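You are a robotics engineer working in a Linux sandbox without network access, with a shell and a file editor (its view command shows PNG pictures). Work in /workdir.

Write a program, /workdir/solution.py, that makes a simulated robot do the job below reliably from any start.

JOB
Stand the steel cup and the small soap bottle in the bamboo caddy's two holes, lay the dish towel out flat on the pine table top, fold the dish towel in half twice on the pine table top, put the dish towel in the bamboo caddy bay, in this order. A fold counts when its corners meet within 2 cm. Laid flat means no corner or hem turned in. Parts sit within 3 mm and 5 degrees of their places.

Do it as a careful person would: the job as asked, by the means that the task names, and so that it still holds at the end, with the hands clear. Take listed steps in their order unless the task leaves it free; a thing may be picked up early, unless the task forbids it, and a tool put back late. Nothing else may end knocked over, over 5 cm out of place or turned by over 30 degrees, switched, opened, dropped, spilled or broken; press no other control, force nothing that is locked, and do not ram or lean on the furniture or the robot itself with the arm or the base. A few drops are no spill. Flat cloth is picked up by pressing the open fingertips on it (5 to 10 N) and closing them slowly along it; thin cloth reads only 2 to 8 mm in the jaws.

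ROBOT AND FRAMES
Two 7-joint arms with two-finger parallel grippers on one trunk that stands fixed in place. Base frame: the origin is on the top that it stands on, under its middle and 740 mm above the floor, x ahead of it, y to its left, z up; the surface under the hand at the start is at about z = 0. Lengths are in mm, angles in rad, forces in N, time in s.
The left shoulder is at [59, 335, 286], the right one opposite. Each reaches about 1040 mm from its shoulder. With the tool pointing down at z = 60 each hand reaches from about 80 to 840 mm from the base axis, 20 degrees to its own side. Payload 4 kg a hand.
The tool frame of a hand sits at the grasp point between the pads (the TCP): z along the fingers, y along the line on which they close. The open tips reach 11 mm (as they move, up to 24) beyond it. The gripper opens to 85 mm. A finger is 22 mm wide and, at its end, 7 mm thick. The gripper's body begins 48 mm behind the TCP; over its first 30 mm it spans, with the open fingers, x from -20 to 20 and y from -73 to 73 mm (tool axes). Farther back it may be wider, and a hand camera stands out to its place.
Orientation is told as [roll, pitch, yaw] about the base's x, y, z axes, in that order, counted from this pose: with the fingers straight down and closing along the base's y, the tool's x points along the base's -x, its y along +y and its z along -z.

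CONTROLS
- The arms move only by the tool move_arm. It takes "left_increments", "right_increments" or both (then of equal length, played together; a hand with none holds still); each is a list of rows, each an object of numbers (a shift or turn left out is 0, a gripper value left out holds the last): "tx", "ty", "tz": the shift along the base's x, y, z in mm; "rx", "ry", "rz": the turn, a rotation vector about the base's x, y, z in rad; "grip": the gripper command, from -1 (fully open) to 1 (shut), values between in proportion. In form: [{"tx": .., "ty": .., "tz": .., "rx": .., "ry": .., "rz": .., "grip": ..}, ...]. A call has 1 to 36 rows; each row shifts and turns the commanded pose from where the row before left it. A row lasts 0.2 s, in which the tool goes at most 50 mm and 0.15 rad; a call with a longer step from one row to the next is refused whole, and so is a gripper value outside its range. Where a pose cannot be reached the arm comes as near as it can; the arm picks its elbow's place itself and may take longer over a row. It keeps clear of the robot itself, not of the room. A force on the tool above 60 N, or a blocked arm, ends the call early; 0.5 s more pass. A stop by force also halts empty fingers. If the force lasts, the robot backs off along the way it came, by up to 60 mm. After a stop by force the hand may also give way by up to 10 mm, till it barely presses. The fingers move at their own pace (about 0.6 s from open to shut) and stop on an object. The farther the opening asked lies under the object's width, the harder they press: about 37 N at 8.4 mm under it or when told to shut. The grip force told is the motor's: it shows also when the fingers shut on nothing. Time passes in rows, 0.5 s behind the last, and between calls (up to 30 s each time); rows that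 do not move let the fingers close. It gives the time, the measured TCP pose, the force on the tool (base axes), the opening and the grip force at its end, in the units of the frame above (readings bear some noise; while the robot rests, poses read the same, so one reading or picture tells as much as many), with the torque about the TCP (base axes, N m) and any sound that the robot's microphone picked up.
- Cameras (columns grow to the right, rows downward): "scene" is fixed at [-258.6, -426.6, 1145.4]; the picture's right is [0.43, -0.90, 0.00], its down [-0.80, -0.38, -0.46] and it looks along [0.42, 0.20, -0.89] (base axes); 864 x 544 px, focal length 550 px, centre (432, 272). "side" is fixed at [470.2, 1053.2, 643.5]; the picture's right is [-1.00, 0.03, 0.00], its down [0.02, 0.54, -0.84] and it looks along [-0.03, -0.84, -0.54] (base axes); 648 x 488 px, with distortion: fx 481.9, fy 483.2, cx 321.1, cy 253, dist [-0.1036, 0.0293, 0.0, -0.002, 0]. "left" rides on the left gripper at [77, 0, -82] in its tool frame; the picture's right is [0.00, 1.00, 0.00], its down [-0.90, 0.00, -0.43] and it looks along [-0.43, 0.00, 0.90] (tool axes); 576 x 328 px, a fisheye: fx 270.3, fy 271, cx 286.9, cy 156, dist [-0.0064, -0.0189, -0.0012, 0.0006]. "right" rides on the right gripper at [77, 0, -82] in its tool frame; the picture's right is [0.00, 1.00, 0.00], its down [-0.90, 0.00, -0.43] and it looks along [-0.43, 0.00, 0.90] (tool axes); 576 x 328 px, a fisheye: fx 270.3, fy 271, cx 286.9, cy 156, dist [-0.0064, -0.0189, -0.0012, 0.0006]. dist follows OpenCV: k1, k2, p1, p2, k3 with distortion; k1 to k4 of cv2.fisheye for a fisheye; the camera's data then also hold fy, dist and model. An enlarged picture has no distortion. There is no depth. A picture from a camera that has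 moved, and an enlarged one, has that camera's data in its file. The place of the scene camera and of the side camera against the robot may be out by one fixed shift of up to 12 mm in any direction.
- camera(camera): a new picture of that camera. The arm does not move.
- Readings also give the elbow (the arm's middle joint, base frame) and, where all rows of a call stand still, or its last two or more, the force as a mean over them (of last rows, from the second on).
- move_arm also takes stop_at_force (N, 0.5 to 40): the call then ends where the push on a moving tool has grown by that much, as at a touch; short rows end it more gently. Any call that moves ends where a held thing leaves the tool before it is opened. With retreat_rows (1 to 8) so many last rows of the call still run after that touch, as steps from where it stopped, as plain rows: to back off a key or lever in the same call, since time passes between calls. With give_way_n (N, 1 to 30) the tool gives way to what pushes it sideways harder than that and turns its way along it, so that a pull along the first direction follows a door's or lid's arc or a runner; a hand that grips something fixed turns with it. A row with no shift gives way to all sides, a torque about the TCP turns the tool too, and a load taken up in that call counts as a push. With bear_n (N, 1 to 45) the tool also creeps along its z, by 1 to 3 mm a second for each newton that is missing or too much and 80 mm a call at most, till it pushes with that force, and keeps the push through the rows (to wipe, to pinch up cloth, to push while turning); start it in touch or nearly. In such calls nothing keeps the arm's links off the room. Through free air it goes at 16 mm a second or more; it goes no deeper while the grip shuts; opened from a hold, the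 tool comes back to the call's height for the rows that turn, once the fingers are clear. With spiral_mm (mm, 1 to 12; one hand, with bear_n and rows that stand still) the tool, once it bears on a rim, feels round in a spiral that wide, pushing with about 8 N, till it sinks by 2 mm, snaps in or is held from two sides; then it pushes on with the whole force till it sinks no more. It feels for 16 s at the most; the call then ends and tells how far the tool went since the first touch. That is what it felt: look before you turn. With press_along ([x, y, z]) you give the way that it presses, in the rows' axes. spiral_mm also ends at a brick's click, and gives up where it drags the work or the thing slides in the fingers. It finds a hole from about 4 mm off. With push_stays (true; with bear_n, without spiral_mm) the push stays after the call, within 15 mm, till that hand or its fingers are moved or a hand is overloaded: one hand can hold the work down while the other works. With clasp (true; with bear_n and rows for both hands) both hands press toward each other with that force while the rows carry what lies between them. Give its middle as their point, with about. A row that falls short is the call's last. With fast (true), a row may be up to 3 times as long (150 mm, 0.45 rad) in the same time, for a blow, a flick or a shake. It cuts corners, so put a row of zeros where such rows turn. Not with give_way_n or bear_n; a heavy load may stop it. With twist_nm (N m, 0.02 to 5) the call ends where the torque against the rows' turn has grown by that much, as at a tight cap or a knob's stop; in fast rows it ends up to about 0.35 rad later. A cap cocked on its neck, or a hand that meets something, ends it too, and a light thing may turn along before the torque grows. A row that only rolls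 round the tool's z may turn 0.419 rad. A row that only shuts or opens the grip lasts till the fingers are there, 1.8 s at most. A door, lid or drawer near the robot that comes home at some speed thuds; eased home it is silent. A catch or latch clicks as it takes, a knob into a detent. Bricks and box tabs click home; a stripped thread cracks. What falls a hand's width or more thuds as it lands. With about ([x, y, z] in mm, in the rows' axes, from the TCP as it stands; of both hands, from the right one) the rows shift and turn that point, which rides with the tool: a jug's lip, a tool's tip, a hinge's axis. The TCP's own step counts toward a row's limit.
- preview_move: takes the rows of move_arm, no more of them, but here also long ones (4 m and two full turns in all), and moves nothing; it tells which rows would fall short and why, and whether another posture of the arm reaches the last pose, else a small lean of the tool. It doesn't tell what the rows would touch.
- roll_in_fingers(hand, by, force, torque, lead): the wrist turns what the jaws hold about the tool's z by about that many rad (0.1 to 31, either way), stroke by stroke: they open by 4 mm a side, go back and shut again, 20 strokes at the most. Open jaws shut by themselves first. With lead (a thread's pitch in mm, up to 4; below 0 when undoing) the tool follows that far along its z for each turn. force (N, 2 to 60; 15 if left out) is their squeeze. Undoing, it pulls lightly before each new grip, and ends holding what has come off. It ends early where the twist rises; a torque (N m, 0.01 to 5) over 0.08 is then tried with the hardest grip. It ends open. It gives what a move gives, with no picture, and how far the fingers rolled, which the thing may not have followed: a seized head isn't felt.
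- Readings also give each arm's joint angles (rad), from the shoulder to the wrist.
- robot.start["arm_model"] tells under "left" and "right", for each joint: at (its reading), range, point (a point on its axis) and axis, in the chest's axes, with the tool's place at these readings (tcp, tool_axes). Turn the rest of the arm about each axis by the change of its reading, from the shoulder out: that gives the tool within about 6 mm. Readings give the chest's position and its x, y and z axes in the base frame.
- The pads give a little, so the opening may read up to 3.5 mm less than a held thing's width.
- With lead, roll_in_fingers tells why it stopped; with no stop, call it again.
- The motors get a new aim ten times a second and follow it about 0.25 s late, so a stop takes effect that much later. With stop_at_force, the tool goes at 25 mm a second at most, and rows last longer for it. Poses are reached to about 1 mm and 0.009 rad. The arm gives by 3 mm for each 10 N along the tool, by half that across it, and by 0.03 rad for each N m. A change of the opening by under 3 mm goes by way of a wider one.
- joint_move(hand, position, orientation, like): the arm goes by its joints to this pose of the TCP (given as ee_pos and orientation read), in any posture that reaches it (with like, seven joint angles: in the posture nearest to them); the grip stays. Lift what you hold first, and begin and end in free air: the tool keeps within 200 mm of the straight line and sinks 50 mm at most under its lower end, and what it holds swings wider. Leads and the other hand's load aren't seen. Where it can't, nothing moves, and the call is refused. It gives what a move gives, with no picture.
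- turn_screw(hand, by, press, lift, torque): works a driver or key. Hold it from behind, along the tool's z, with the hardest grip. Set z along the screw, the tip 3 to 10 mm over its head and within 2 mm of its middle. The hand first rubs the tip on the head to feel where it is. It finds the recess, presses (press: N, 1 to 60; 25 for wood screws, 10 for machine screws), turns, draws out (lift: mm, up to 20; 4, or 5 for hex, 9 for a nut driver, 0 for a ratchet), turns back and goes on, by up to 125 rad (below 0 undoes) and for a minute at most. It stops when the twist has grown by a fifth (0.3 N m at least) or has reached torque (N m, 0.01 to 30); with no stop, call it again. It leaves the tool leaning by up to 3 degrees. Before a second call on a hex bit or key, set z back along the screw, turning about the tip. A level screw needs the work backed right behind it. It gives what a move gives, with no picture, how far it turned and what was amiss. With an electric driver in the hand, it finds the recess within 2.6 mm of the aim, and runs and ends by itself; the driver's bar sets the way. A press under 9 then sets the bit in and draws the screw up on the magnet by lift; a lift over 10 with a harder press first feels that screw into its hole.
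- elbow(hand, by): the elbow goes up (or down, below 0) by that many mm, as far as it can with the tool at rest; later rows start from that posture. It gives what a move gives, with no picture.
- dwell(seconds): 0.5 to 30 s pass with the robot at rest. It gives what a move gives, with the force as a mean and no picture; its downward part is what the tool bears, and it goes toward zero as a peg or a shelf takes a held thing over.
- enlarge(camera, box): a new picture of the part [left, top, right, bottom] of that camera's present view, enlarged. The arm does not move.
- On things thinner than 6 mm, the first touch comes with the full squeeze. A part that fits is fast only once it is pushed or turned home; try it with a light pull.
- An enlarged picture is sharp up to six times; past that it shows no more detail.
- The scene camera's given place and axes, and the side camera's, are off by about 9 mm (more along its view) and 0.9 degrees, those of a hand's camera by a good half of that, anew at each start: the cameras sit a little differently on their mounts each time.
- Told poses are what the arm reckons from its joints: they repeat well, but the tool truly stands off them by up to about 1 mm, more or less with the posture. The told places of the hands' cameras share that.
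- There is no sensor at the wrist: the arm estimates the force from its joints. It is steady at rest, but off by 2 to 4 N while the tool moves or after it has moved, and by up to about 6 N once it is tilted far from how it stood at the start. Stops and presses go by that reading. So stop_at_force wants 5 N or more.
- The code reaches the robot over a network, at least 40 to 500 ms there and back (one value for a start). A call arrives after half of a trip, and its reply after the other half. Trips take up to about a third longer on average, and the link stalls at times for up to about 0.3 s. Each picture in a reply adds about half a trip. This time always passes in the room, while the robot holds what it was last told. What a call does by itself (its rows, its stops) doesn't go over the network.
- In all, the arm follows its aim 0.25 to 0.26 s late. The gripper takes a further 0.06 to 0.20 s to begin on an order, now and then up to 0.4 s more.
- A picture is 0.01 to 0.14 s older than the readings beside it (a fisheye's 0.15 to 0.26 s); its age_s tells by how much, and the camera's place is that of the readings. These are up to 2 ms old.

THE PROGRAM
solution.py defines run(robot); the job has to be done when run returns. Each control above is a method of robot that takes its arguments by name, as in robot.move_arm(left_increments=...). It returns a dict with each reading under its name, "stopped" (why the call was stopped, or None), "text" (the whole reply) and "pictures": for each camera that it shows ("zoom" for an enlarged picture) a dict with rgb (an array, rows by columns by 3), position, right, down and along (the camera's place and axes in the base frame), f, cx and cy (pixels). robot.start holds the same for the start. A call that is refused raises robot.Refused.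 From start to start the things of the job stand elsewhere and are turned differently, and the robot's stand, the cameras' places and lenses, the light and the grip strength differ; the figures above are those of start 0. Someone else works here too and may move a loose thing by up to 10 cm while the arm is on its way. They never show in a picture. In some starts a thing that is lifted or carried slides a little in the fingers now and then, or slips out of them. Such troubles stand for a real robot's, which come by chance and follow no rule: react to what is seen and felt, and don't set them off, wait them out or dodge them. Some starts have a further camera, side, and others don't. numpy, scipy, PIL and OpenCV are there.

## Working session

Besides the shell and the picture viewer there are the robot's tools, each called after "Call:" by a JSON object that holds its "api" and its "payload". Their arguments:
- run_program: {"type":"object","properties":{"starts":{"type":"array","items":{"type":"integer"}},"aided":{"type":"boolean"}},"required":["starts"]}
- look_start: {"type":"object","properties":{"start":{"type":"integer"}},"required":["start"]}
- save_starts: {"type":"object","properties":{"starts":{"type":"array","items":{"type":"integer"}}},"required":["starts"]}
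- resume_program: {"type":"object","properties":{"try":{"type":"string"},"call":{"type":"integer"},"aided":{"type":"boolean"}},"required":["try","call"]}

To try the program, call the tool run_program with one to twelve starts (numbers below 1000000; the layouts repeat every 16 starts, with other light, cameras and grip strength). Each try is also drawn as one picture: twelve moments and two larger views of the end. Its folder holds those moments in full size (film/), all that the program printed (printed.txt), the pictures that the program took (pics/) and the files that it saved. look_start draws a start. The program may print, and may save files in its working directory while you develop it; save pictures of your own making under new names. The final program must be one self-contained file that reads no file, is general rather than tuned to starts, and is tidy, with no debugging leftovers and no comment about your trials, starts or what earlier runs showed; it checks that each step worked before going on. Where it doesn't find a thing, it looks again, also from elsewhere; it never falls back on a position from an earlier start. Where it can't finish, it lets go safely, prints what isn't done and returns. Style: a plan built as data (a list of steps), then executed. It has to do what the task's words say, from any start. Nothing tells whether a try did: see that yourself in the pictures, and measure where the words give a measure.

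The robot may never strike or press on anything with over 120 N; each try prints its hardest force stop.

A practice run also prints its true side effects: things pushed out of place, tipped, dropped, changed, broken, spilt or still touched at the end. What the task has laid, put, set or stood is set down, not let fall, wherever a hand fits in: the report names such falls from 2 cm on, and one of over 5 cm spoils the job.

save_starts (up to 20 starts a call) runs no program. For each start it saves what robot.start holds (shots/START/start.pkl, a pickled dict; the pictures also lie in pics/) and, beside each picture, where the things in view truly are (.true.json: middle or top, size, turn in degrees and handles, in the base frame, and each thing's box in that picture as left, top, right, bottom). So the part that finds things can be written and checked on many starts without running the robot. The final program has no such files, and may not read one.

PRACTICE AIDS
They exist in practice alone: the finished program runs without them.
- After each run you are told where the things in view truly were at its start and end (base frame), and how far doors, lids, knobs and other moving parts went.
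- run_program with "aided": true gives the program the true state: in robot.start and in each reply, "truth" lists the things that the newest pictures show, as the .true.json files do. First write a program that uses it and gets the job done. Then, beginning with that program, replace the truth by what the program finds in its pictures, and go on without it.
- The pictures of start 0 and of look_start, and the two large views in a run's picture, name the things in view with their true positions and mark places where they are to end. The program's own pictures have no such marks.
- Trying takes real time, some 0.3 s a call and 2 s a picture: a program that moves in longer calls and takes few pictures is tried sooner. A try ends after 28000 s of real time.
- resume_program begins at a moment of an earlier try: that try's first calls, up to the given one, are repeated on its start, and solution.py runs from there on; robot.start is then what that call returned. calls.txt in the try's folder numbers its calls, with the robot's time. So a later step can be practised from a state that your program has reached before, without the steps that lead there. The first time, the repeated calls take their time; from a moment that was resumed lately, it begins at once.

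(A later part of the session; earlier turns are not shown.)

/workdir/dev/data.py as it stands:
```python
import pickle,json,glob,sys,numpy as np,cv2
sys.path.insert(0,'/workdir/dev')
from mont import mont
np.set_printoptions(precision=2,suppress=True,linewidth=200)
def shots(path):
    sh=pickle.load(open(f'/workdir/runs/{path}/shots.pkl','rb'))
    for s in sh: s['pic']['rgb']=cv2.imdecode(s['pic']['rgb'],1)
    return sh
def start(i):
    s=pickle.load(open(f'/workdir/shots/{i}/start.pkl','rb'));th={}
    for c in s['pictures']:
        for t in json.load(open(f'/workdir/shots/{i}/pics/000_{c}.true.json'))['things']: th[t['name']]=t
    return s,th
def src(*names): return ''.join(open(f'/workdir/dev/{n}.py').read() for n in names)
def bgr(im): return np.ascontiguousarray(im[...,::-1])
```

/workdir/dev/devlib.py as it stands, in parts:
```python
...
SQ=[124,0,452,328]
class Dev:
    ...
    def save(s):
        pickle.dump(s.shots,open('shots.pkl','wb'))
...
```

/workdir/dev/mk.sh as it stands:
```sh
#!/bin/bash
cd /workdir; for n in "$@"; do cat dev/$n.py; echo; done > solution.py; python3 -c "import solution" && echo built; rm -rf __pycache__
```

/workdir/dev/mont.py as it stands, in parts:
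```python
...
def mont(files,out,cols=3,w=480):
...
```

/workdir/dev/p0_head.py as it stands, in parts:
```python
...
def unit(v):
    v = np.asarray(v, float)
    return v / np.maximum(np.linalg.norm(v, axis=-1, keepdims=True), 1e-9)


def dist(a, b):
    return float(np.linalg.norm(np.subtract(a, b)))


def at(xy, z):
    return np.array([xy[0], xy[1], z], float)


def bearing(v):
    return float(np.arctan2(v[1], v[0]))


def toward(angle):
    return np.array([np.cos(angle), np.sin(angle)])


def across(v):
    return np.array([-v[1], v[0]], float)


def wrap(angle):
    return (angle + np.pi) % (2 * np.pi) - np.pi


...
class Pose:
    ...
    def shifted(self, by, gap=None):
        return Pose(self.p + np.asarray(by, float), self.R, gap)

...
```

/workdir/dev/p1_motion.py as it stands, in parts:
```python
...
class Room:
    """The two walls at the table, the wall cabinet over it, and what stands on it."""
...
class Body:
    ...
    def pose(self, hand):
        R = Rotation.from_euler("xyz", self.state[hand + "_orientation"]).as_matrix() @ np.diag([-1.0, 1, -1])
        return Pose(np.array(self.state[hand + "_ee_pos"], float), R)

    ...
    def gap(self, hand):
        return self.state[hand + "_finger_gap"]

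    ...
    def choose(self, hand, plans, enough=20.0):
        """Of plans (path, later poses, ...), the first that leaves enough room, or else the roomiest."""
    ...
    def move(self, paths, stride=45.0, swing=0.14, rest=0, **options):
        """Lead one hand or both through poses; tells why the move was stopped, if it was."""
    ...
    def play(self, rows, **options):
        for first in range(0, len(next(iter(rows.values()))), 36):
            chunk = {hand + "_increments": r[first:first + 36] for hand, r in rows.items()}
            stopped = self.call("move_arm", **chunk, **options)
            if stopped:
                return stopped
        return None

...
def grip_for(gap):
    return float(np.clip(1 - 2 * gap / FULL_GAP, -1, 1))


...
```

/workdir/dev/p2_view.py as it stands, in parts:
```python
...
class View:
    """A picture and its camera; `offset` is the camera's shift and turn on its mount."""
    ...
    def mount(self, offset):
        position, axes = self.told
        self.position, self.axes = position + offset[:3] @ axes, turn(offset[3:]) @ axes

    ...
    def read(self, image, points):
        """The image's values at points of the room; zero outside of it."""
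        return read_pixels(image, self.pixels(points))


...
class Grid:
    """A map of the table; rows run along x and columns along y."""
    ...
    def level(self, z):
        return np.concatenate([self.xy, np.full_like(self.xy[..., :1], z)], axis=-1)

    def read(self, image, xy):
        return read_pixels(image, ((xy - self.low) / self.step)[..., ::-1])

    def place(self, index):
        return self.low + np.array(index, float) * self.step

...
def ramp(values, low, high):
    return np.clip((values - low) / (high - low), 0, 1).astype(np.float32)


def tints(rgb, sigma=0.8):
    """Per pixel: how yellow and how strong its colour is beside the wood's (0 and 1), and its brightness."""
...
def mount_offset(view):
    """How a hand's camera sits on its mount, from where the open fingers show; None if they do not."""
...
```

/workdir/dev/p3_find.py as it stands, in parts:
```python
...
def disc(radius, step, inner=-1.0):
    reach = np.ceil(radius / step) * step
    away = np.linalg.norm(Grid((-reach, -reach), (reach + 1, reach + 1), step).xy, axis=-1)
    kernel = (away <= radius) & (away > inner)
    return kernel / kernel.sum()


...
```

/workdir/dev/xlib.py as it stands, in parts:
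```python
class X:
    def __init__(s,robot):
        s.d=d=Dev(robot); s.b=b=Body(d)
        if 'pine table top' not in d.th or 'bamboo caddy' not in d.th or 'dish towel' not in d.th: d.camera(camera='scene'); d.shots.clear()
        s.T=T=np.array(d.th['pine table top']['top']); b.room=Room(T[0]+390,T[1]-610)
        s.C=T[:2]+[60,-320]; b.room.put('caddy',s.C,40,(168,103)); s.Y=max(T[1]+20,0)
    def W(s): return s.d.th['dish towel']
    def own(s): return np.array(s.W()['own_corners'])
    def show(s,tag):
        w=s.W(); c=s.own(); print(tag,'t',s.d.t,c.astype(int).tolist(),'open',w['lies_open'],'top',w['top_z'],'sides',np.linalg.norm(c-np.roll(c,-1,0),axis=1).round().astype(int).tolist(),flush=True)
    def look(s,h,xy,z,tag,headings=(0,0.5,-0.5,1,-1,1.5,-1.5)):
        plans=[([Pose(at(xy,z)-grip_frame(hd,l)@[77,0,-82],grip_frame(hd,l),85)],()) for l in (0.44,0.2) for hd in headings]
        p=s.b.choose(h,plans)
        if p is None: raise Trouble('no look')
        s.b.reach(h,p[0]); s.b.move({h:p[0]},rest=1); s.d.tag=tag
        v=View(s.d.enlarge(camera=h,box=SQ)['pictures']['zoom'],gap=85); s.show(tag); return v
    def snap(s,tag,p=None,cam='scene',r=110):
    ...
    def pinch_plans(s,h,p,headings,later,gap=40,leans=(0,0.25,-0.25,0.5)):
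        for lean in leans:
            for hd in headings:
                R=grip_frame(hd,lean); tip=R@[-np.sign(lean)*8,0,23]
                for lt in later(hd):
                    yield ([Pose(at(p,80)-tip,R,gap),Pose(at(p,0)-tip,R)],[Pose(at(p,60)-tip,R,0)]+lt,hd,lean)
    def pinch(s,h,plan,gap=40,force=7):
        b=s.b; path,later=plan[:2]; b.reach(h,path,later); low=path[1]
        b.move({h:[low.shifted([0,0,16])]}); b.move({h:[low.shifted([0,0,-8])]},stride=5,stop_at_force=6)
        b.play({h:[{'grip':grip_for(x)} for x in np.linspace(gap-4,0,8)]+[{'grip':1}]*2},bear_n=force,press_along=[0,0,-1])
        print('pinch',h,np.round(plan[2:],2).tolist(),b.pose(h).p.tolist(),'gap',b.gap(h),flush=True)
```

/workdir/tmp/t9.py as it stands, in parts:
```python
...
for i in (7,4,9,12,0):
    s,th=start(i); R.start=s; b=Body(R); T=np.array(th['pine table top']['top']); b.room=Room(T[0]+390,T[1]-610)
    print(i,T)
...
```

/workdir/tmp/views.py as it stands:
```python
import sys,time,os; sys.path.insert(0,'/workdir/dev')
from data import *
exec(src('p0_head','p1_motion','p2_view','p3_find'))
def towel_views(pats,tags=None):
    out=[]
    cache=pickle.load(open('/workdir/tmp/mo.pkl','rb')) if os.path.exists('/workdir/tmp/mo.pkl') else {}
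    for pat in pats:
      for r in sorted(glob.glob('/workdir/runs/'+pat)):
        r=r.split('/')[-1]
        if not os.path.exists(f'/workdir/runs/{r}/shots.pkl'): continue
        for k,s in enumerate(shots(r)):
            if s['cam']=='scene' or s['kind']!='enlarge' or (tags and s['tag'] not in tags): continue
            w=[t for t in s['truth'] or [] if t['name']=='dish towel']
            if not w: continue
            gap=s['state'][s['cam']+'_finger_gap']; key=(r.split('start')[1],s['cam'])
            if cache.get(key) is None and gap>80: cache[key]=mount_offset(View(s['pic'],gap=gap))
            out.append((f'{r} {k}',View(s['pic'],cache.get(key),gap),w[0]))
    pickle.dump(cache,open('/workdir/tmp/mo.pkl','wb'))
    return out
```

View /workdir/tmp/a.png

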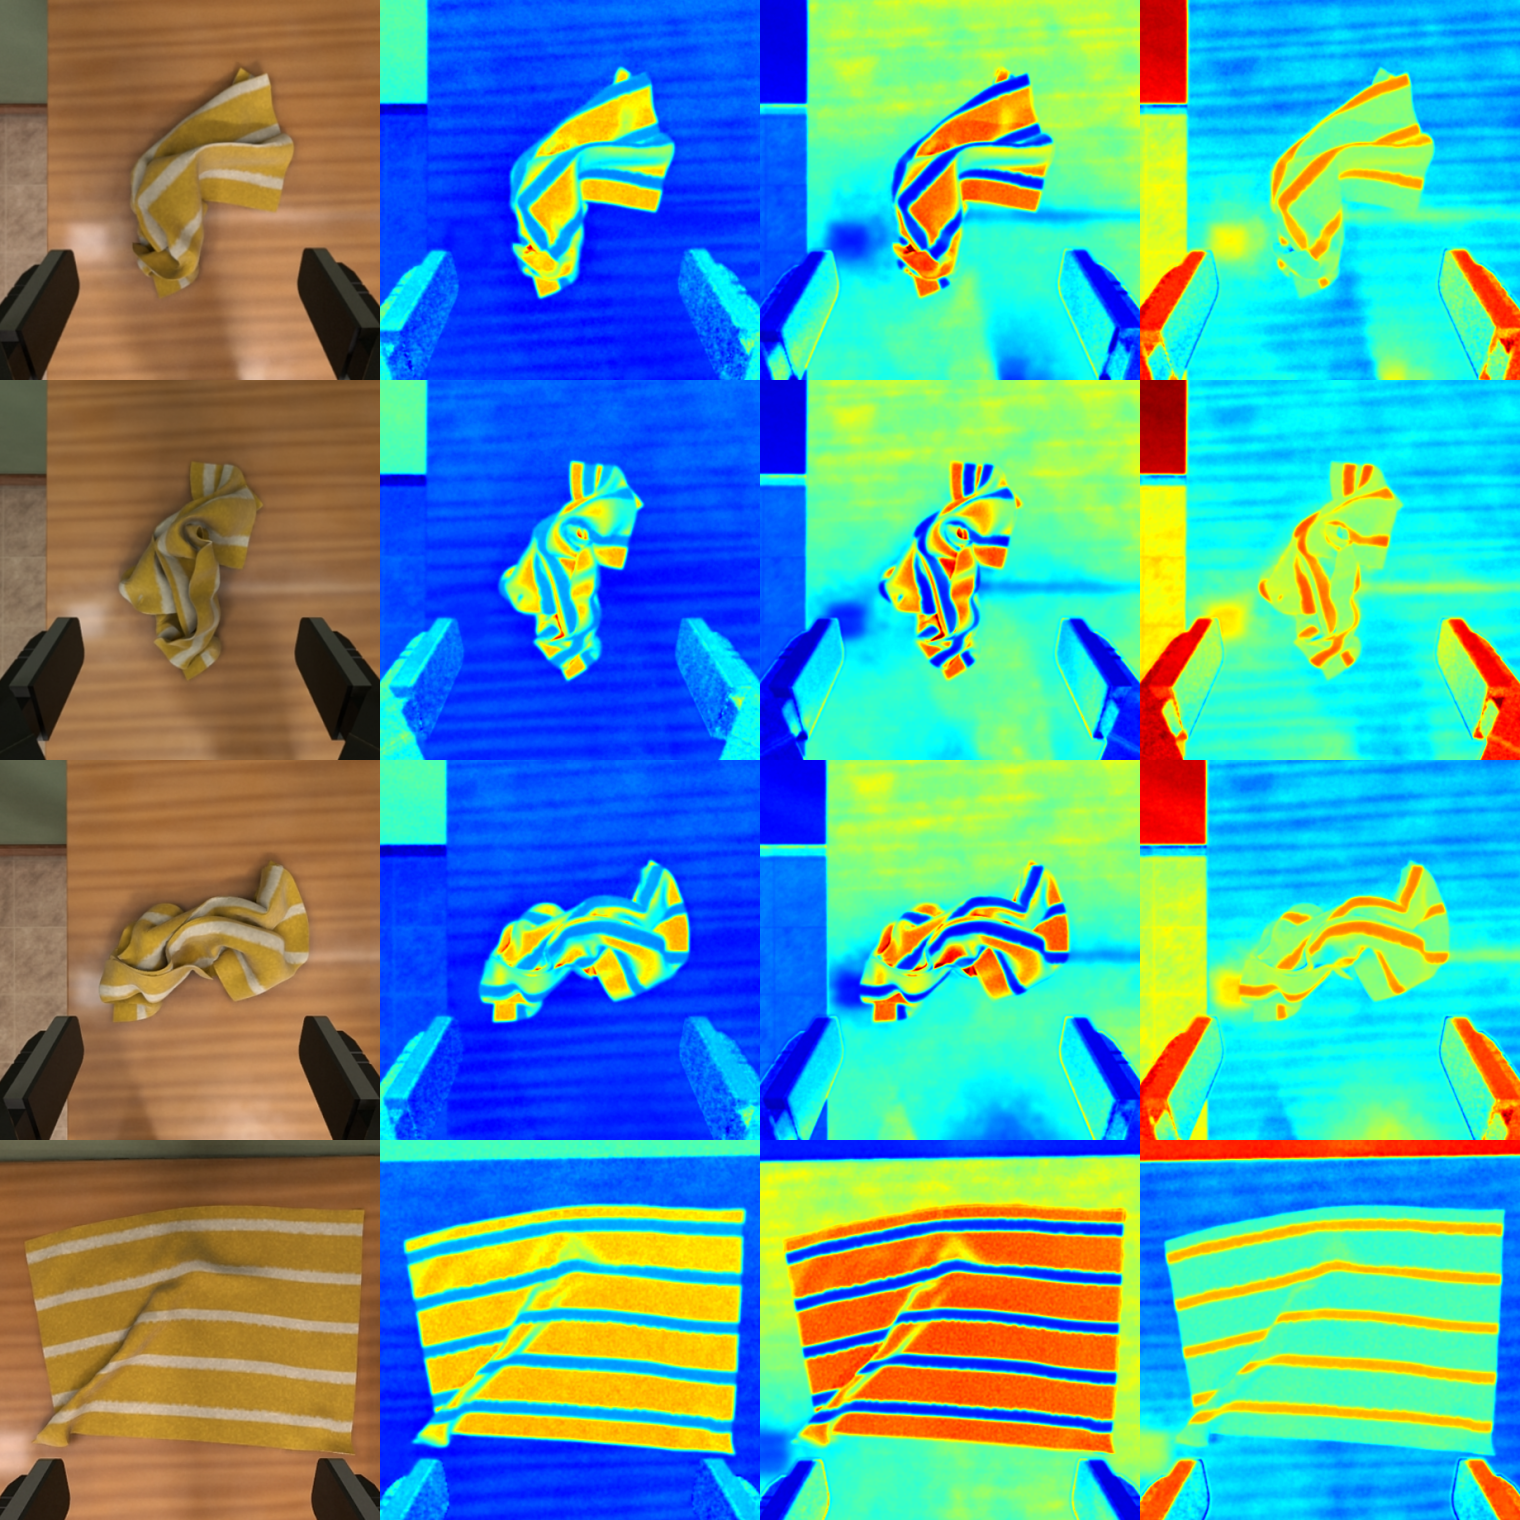

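```bash
cd /workdir; cat > dev/p4_cloth.py <<'E'
# ---------------------------------------------------------------- seeing the towel

TOWEL_LENGTH, TOWEL_WIDTH = 420.0, 300.0
STRIPE_INSETS, STRIPE_HALF = (21.0, 34.0), 7.0


@dataclass
class Corner:
    """A corner of the towel; `long` and `short` run along its hems, `inset` is its hem's first stripe."""
    p: np.ndarray
    long: np.ndarray
    short: np.ndarray
    inset: float
    score: float


class Cloth:
    """The towel as seen from above: maps of where it is, and of its white stripes."""

    def __init__(self, views, room, z=2.0):
        self.grid = grid = Grid((60, room.right), (room.back + 12, room.right + 1260), 1.5)
        cover, white, core, weight = np.zeros((4,) + grid.xy.shape[:2], np.float32)
        for view in views:
            yellow, strength, _ = tints(view.rgb)
            free = view.read(cv2.erode(view.free(), np.ones((5, 5)), borderValue=0), grid.level(z))
            free = (free > 0.99) * np.maximum(-unit(grid.level(z) - view.position)[..., 2], 0) ** 4
            free = (free / np.maximum(view.position[2], 50) ** 2).astype(np.float32)
            pale = ramp(strength, 0.75, 0.45)
            cover += free * view.read(ramp(yellow - 0.02 - 0.16 * ramp(strength, 0.3, 1.1), -0.04, 0.08), grid.level(z))
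            white += free * view.read(pale, grid.level(z))
            core += free * view.read(ramp(yellow, 0.25, 0.35) * (1 - pale), grid.level(z))
            weight += free
        self.seen = (weight > 0).astype(np.float32)
        cover, white, core = (layer / np.maximum(weight, 1e-12) for layer in (cover, white, core))
        core = ndimage.binary_opening(core > 0.5, np.ones((3, 3)))
        near = cv2.distanceTransform((~core).astype(np.uint8), cv2.DIST_L2, 3) * grid.step < 18
        labels, count = ndimage.label(ndimage.binary_opening((cover > 0.5) & near, np.ones((3, 3))))
        sizes = np.bincount(labels[core], minlength=count + 1)[1:]
        self.mask = ndimage.binary_fill_holes(labels == 1 + np.argmax(sizes)) if count else labels > 0
        self.area = self.mask.sum() * grid.step ** 2
        self.cover = np.where(ndimage.binary_erosion(self.mask, iterations=2), 1,
                              cover * ndimage.binary_dilation(self.mask, iterations=2)).astype(np.float32)
        self.white = white * self.cover

    def middle(self):
        return self.grid.xy[self.mask].mean(axis=0)

    def outline(self):
        contour = max(cv2.findContours(self.mask.astype(np.uint8), cv2.RETR_EXTERNAL, cv2.CHAIN_APPROX_NONE)[0], key=len)
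        return self.grid.place(contour[:, 0, ::-1])

    def likeness(self, places, angles, side, inset):
        """How much the towel looks like a corner at these places, with its long hem at these angles."""
        def patch(image, us, vs):
            u, v = np.array(list(product(us, vs)), float).T
            long = toward(angles).T[:, None]
            short = side * long[..., ::-1] * [-1, 1]
            return self.grid.read(image, places[:, None] + u[:, None] * long + v[:, None] * short).mean(axis=1)

        bare, yellow = self.seen * (1 - self.cover), self.cover - self.white
        run, rise = np.arange(3, 28, 4), np.arange(3, inset + 10, 4)
        parts = [patch(bare, run, (-3, -6)), patch(bare, (-3, -6), rise),
                 patch(yellow, run, (2.5, 5)), patch(self.cover, (2.5, 5), rise),
                 patch(yellow, run[:5], (inset - STRIPE_HALF - 3, inset - STRIPE_HALF - 7)),
                 patch(self.white, run[:4], inset + np.array([-4, 0, 4])),
                 0.6 + 0.4 * patch(yellow, run[:4], inset + STRIPE_HALF + np.array([4, 8]))]
        return np.prod(parts, axis=0)

    def corners(self, least=0.25):
        """The corners that lie open to view, the plainest first."""
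        outline = self.outline()[::2]
        crowd = self.grid.read(cv2.filter2D(self.cover, -1, disc(12, self.grid.step)), outline)
        tips = outline[(crowd < 0.42) & (crowd <= ndimage.minimum_filter1d(crowd, 5, mode="wrap"))]
        found = []
        for tip in tips:
            trials = np.array(list(product(*(tip[:, None] + [-3, 0, 3]), np.arange(0, 2 * np.pi, 0.1))))
            scores = {kind: self.likeness(trials[:, :2], trials[:, 2], *kind)
                      for kind in product((-1, 1), STRIPE_INSETS)}
            side, inset = max(scores, key=lambda kind: scores[kind].max())
            best = trials[np.argmax(scores[side, inset])]
            trials = best + np.array(list(product(*[np.arange(-3, 3.1, 1)] * 2, np.arange(-0.16, 0.17, 0.04))))
            score = self.likeness(trials[:, :2], trials[:, 2], side, inset)
            if score.max() > least:
                *p, angle = np.average(trials, axis=0, weights=score ** 8)
                found.append(Corner(np.array(p), toward(angle), side * across(toward(angle)), inset, float(score.max())))
        corners = []
        for corner in sorted(found, key=lambda c: -c.score):
            if all(dist(corner.p, other.p) > 15 for other in corners):
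                corners.append(corner)
        return corners
E
cat >> tmp/views.py <<'E'
exec(src('p4_cloth'))
def room_of(name):
    _,th=start(int(name.split('start')[1].split()[0])%16); T=th['pine table top']['top']; return Room(T[0]+390,T[1]-610)
def draw(name,v,w,cl,cs,half=200,size=440):
    c=cl.middle(); G=Grid(c-half,c+half,2*half/size); im=np.clip(bgr(v.read(v.rgb,G.level(2))[::-1,::-1])*1.25,0,255).astype(np.uint8)
    P=lambda p:tuple((size-1-(np.asarray(p)[:2]-G.low)/G.step)[::-1].round().astype(int).tolist())
    cv2.polylines(im,[np.array([P(p) for p in cl.outline()])],True,(255,255,255),1)
    for k,p in enumerate(w['own_corners']): cv2.circle(im,P(p),3,(0,255,0),-1); cv2.putText(im,str(k),P(np.array(p[:2])+[4,-4]),0,.5,(0,255,0),1)
    for k in cs:
        cv2.line(im,P(k.p),P(k.p+40*k.long),(0,0,255),1); cv2.line(im,P(k.p),P(k.p+k.inset*k.short),(255,0,0),2); cv2.putText(im,f'{k.score:.2f}',P(k.p-20*(k.long+k.short)+[0,12]),0,.5,(255,255,0),2)
    cv2.putText(im,name,(4,16),0,.5,(255,255,0),1); return im
E
cat > tmp/t14.py <<'E'
exec(open('/workdir/tmp/views.py').read())
V=towel_views(['004_*'],('towel',))+towel_views(['006_start8','006_start13','006_start5'],('tail','laid'))
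ims=[]
for n,v,w in V:
    t=time.time(); cl=Cloth([v],room_of(n)); t1=time.time(); cs=cl.corners(0.15); own=np.array(w['own_corners'])[:,:2]
    print(n,round(cl.area),round(t1-t,2),round(time.time()-t1,2),[(int(np.argmin(np.linalg.norm(own-c.p,axis=1))),round(np.linalg.norm(own-c.p,axis=1).min()),int(c.inset),round(c.score,2)) for c in cs])
    ims.append(draw(n,v,w,cl,cs))
mont(ims[:16],'tmp/a.png',4,440)
E
python3 tmp/t14.py
```

```text
004_start0 1 28215 0.14 0.07 [(3, 1, 34, 0.96), (2, 8, 21, 0.39), (0, 0, 34, 0.31), (0, 70, 34, 0.27), (2, 40, 21, 0.21)]
004_start1 1 29005 0.14 0.07 [(2, 4, 21, 0.95), (0, 1, 34, 0.77), (0, 38, 21, 0.43), (2, 79, 34, 0.23)]
004_start11 1 33446 0.13 0.08 [(3, 2, 34, 0.82), (0, 2, 21, 0.46), (1, 64, 34, 0.34), (1, 65, 34, 0.21)]
004_start12 1 24541 0.13 0.07 [(3, 3, 34, 0.93), (0, 2, 34, 0.66), (2, 8, 21, 0.18), (0, 47, 21, 0.16)]
004_start13 1 29648 0.12 0.07 [(0, 28, 21, 0.6), (0, 48, 21, 0.58), (1, 66, 21, 0.51), (3, 39, 34, 0.34)]
004_start14 1 22151 0.13 0.08 [(3, 3, 34, 0.94), (2, 4, 21, 0.91), (0, 1, 21, 0.49), (3, 82, 21, 0.44), (0, 58, 21, 0.25), (0, 43, 34, 0.16)]
004_start15 1 24930 0.14 0.08 [(2, 1, 21, 0.79), (3, 3, 34, 0.79), (0, 2, 34, 0.62), (0, 56, 21, 0.32), (3, 62, 34, 0.19)]
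004_start18 1 22770 0.14 0.11 [(2, 2, 21, 0.96), (0, 3, 34, 0.77), (3, 3, 34, 0.58), (0, 54, 21, 0.41), (2, 67, 21, 0.24), (1, 97, 34, 0.2), (3, 42, 21, 0.18)]
004_start2 1 22298 0.13 0.1 [(2, 1, 21, 0.96), (0, 1, 34, 0.78), (3, 5, 34, 0.62), (0, 53, 21, 0.45), (1, 94, 34, 0.21), (2, 66, 21, 0.18), (3, 41, 21, 0.18), (0, 68, 34, 0.18)]
004_start4 1 27099 0.13 0.11 [(3, 3, 34, 0.97), (2, 5, 21, 0.61), (0, 6, 34, 0.38), (0, 55, 34, 0.29), (3, 98, 21, 0.2), (2, 76, 21, 0.17)]
004_start9 1 26111 0.12 0.06 [(3, 35, 34, 0.8), (0, 5, 34, 0.61), (0, 25, 21, 0.21)]
006_start8 1 44584 0.13 0.06 [(0, 3, 34, 0.97), (1, 52, 21, 0.5), (1, 70, 21, 0.18)]
006_start8 5 106272 0.13 0.07 [(1, 6, 21, 0.96), (2, 4, 21, 0.78)]
006_start13 1 37228 0.12 0.06 [(0, 53, 21, 0.9), (0, 23, 34, 0.18)]
006_start13 5 77681 0.12 0.08 [(2, 2, 21, 0.86), (3, 58, 34, 0.49), (1, 19, 21, 0.48), (3, 117, 34, 0.2), (1, 25, 21, 0.16)]
006_start5 1 23625 0.13 0.06 [(0, 4, 34, 0.83), (3, 4, 34, 0.56)]
006_start5 5 40502 0.13 0.09 [(2, 6, 21, 0.84), (3, 6, 34, 0.56), (1, 44, 21, 0.49), (3, 60, 21, 0.28), (0, 2, 21, 0.21), (2, 70, 21, 0.16), (2, 71, 21, 0.16)]
```

View /workdir/tmp/a.png

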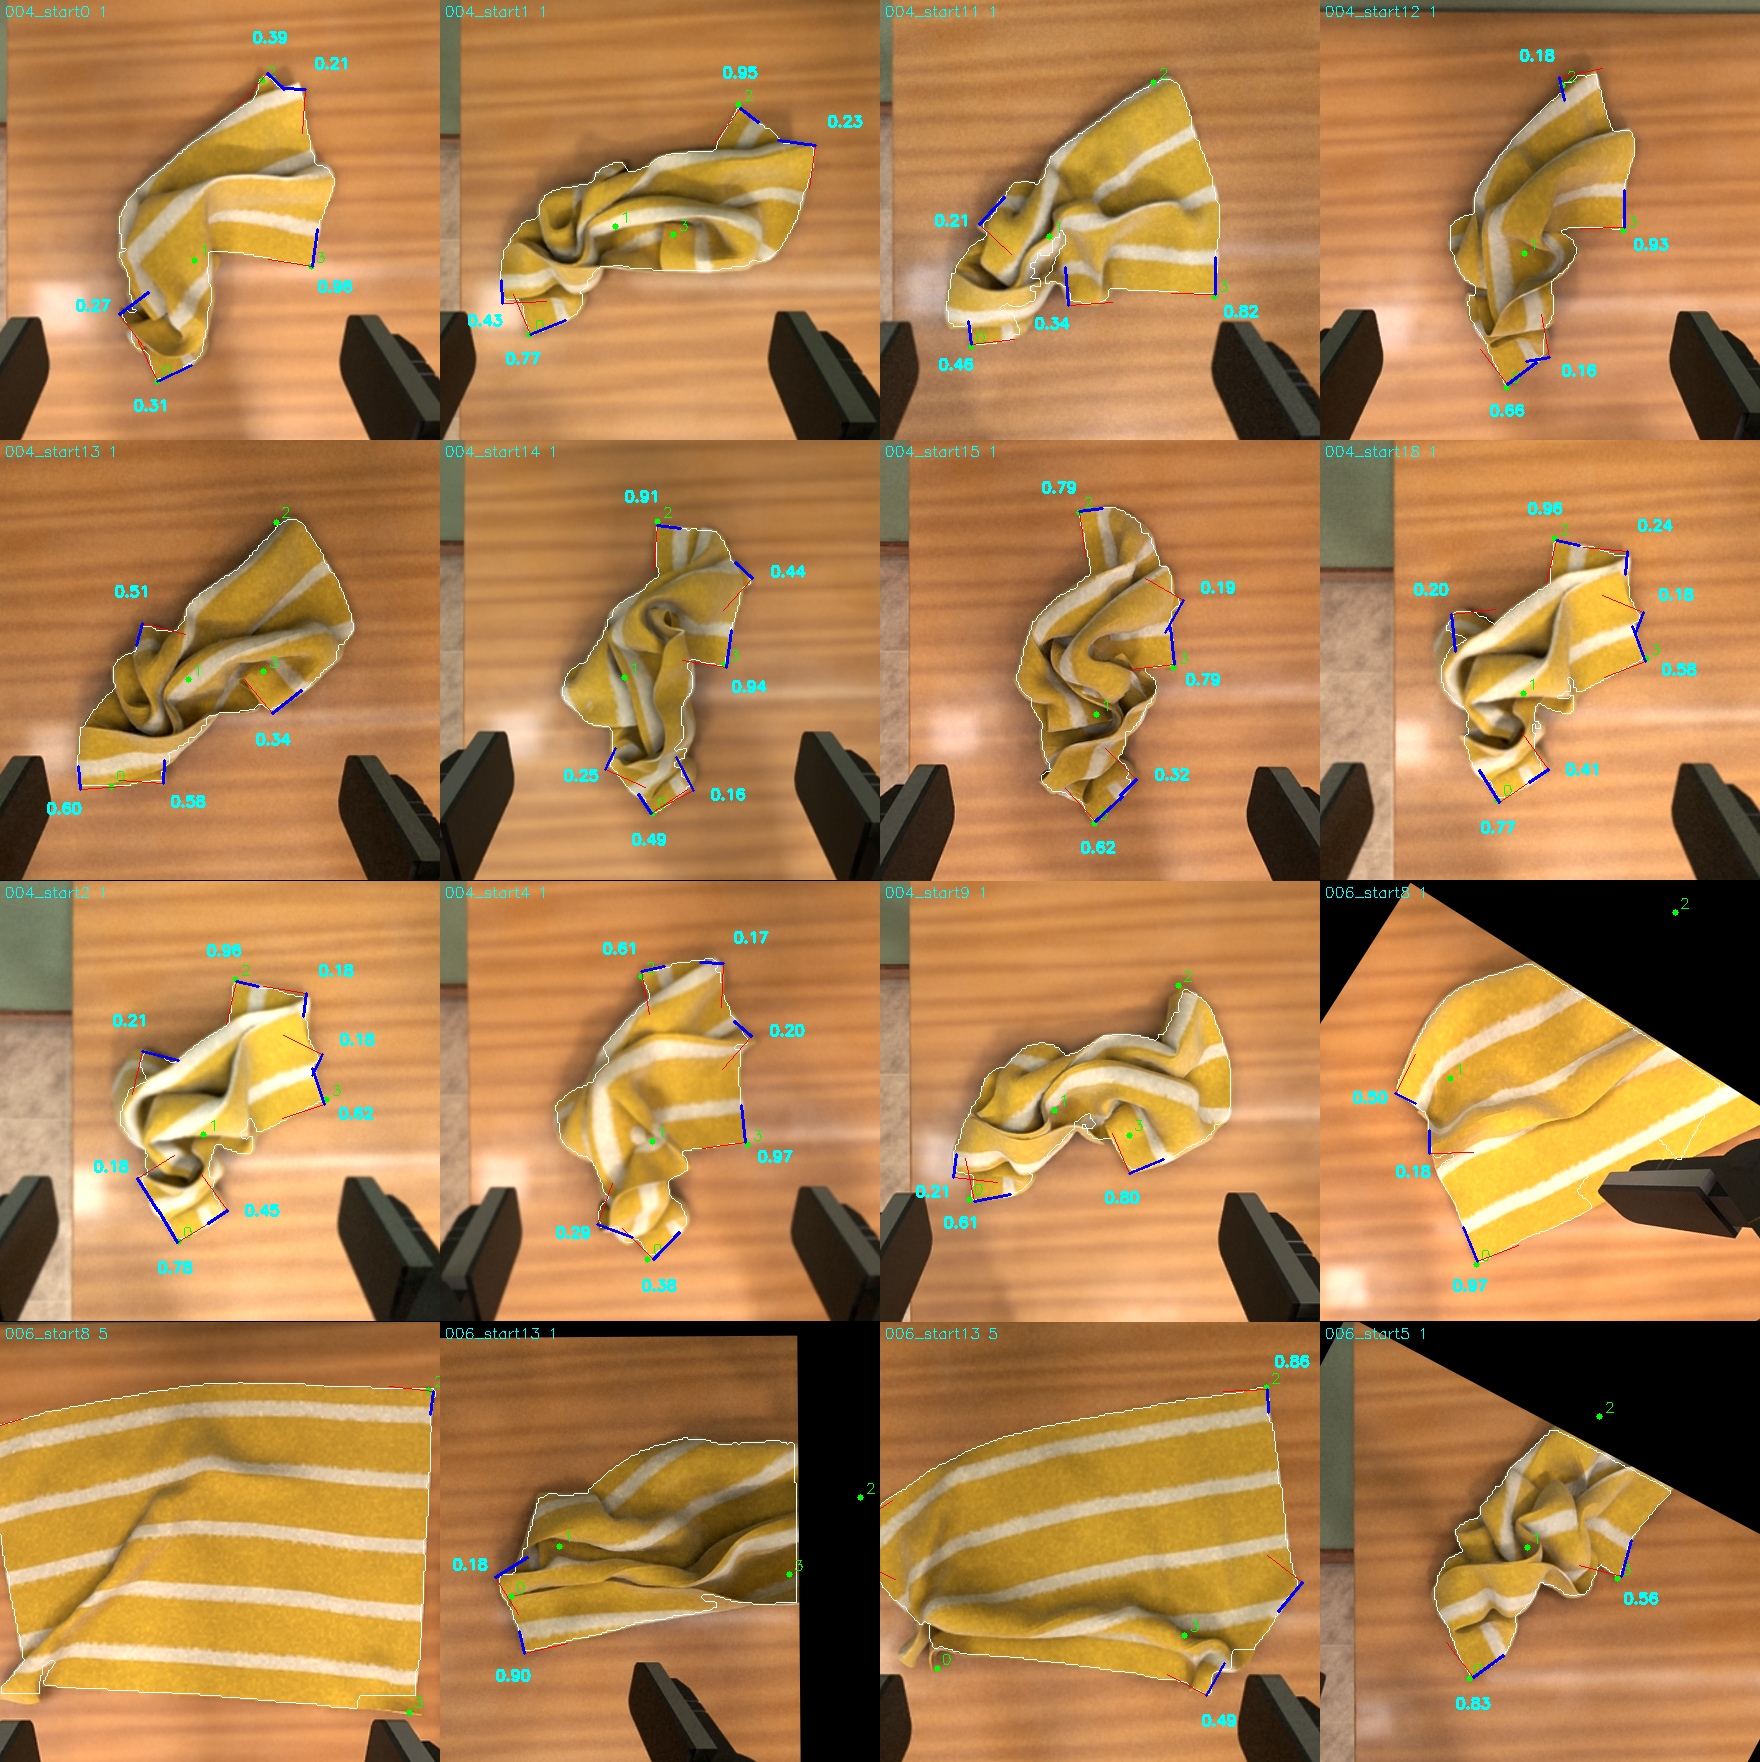

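```bash
cd /workdir; python3 - <<'E'
s=open('dev/xlib.py').read()
s=s.replace("s.Y=max(T[1]+20,0)","s.Y=max(T[1]+30,0); s.off={}")
s=s.replace("v=View(s.d.enlarge(camera=h,box=SQ)['pictures']['zoom'],gap=85); s.show(tag); return v",
"""v=View(s.d.enlarge(camera=h,box=SQ)['pictures']['zoom'],gap=s.b.gap(h))
        if s.off.get(h) is None: s.off[h]=mount_offset(v)
        v.mount(s.off[h] if s.off[h] is not None else np.zeros(6))
        if not quiet: s.show(tag)
        return v""").replace("headings=(0,0.5,-0.5,1,-1,1.5,-1.5)):","headings=(0,0.5,-0.5,1,-1,1.5,-1.5),quiet=False):")
s=s.replace("        print('pinch',h,","        if say: print('pinch',h,").replace("gap=40,force=7):","gap=40,force=7,say=True):")
open('dev/xlib.py','w').write(s)
E
cat > dev/e6.py <<'E'
VAR=[('bis',40,13,13),('bis',30,12,12),('v',40,14,18),('v',30,14,25),('v',30,14,12),('v',44,14,10),('bis',40,20,20),('u',40,18,14),('v',40,20,30)]
def run(robot):
    x=X(robot); b=x.b; d=x.d; k0=int(sum(x.W()['centre'])+x.T[1])
    try:
        p=x.own()[3,:2]
        for n in range(5):
            v=x.look('left',p+[-20,20],270,f'c{n}',quiet=True,headings=(-0.8,-0.3,0.3,-1.3)); cl=Cloth([v],b.room); cs=[c for c in cl.corners(0.3) if dist(c.p,x.own()[3,:2])<15]
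            print('  corner z',x.own()[3,2],'moved',round(dist(p,x.own()[3,:2])),'score',round(cs[0].score,2) if cs else None)
            if not cs or n==4: break
            c=cs[0]; p=c.p; kind,gap,u,w=var=VAR[(k0+2*n)%len(VAR)]
            cd={'bis':unit(c.long+c.short),'v':c.short,'u':c.long}[kind]; hd=bearing(across(cd)); hds=sorted([wrap(hd),wrap(hd+np.pi)],key=lambda a:abs(a+0.3))
            plan=b.choose('left',x.pinch_plans('left',p+u*c.long+w*c.short,hds,lambda hd:[[]],gap=gap))
            x.pinch('left',plan,gap=gap,say=False); g0=b.gap('left'); P=b.pose('left'); out=at(-25*unit(c.long+c.short),0)
            try: b.move({'left':[P.shifted(out+[0,0,60])]},stride=25,rest=1)
            except Trouble as e: print('lift',e)
            d.tag=f'h{n}'; d.camera(camera='left'); Q=b.pose('left')
            print(var,'z',P.p[2],'gap',g0,b.gap('left'),'corner in tool',((x.own()[3]-Q.p)@Q.R).round().tolist(),end='')
            b.move({'left':[P.shifted([0,0,25]+out),P.shifted(out*1.5+[0,0,3])]},stride=20)
            b.play({'left':[{'grip':grip_for(g)} for g in (8,16,24,32,40)]}); b.move({'left':[b.pose('left').shifted([0,0,60])]},stride=30); p=p+1.5*out[:2]
    except Trouble as e: print('TROUBLE',e)
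    finally: d.save()
E
dev/mk.sh p0_head p1_motion p2_view p3_find p4_cloth devlib xlib e6
```

```text
built
```

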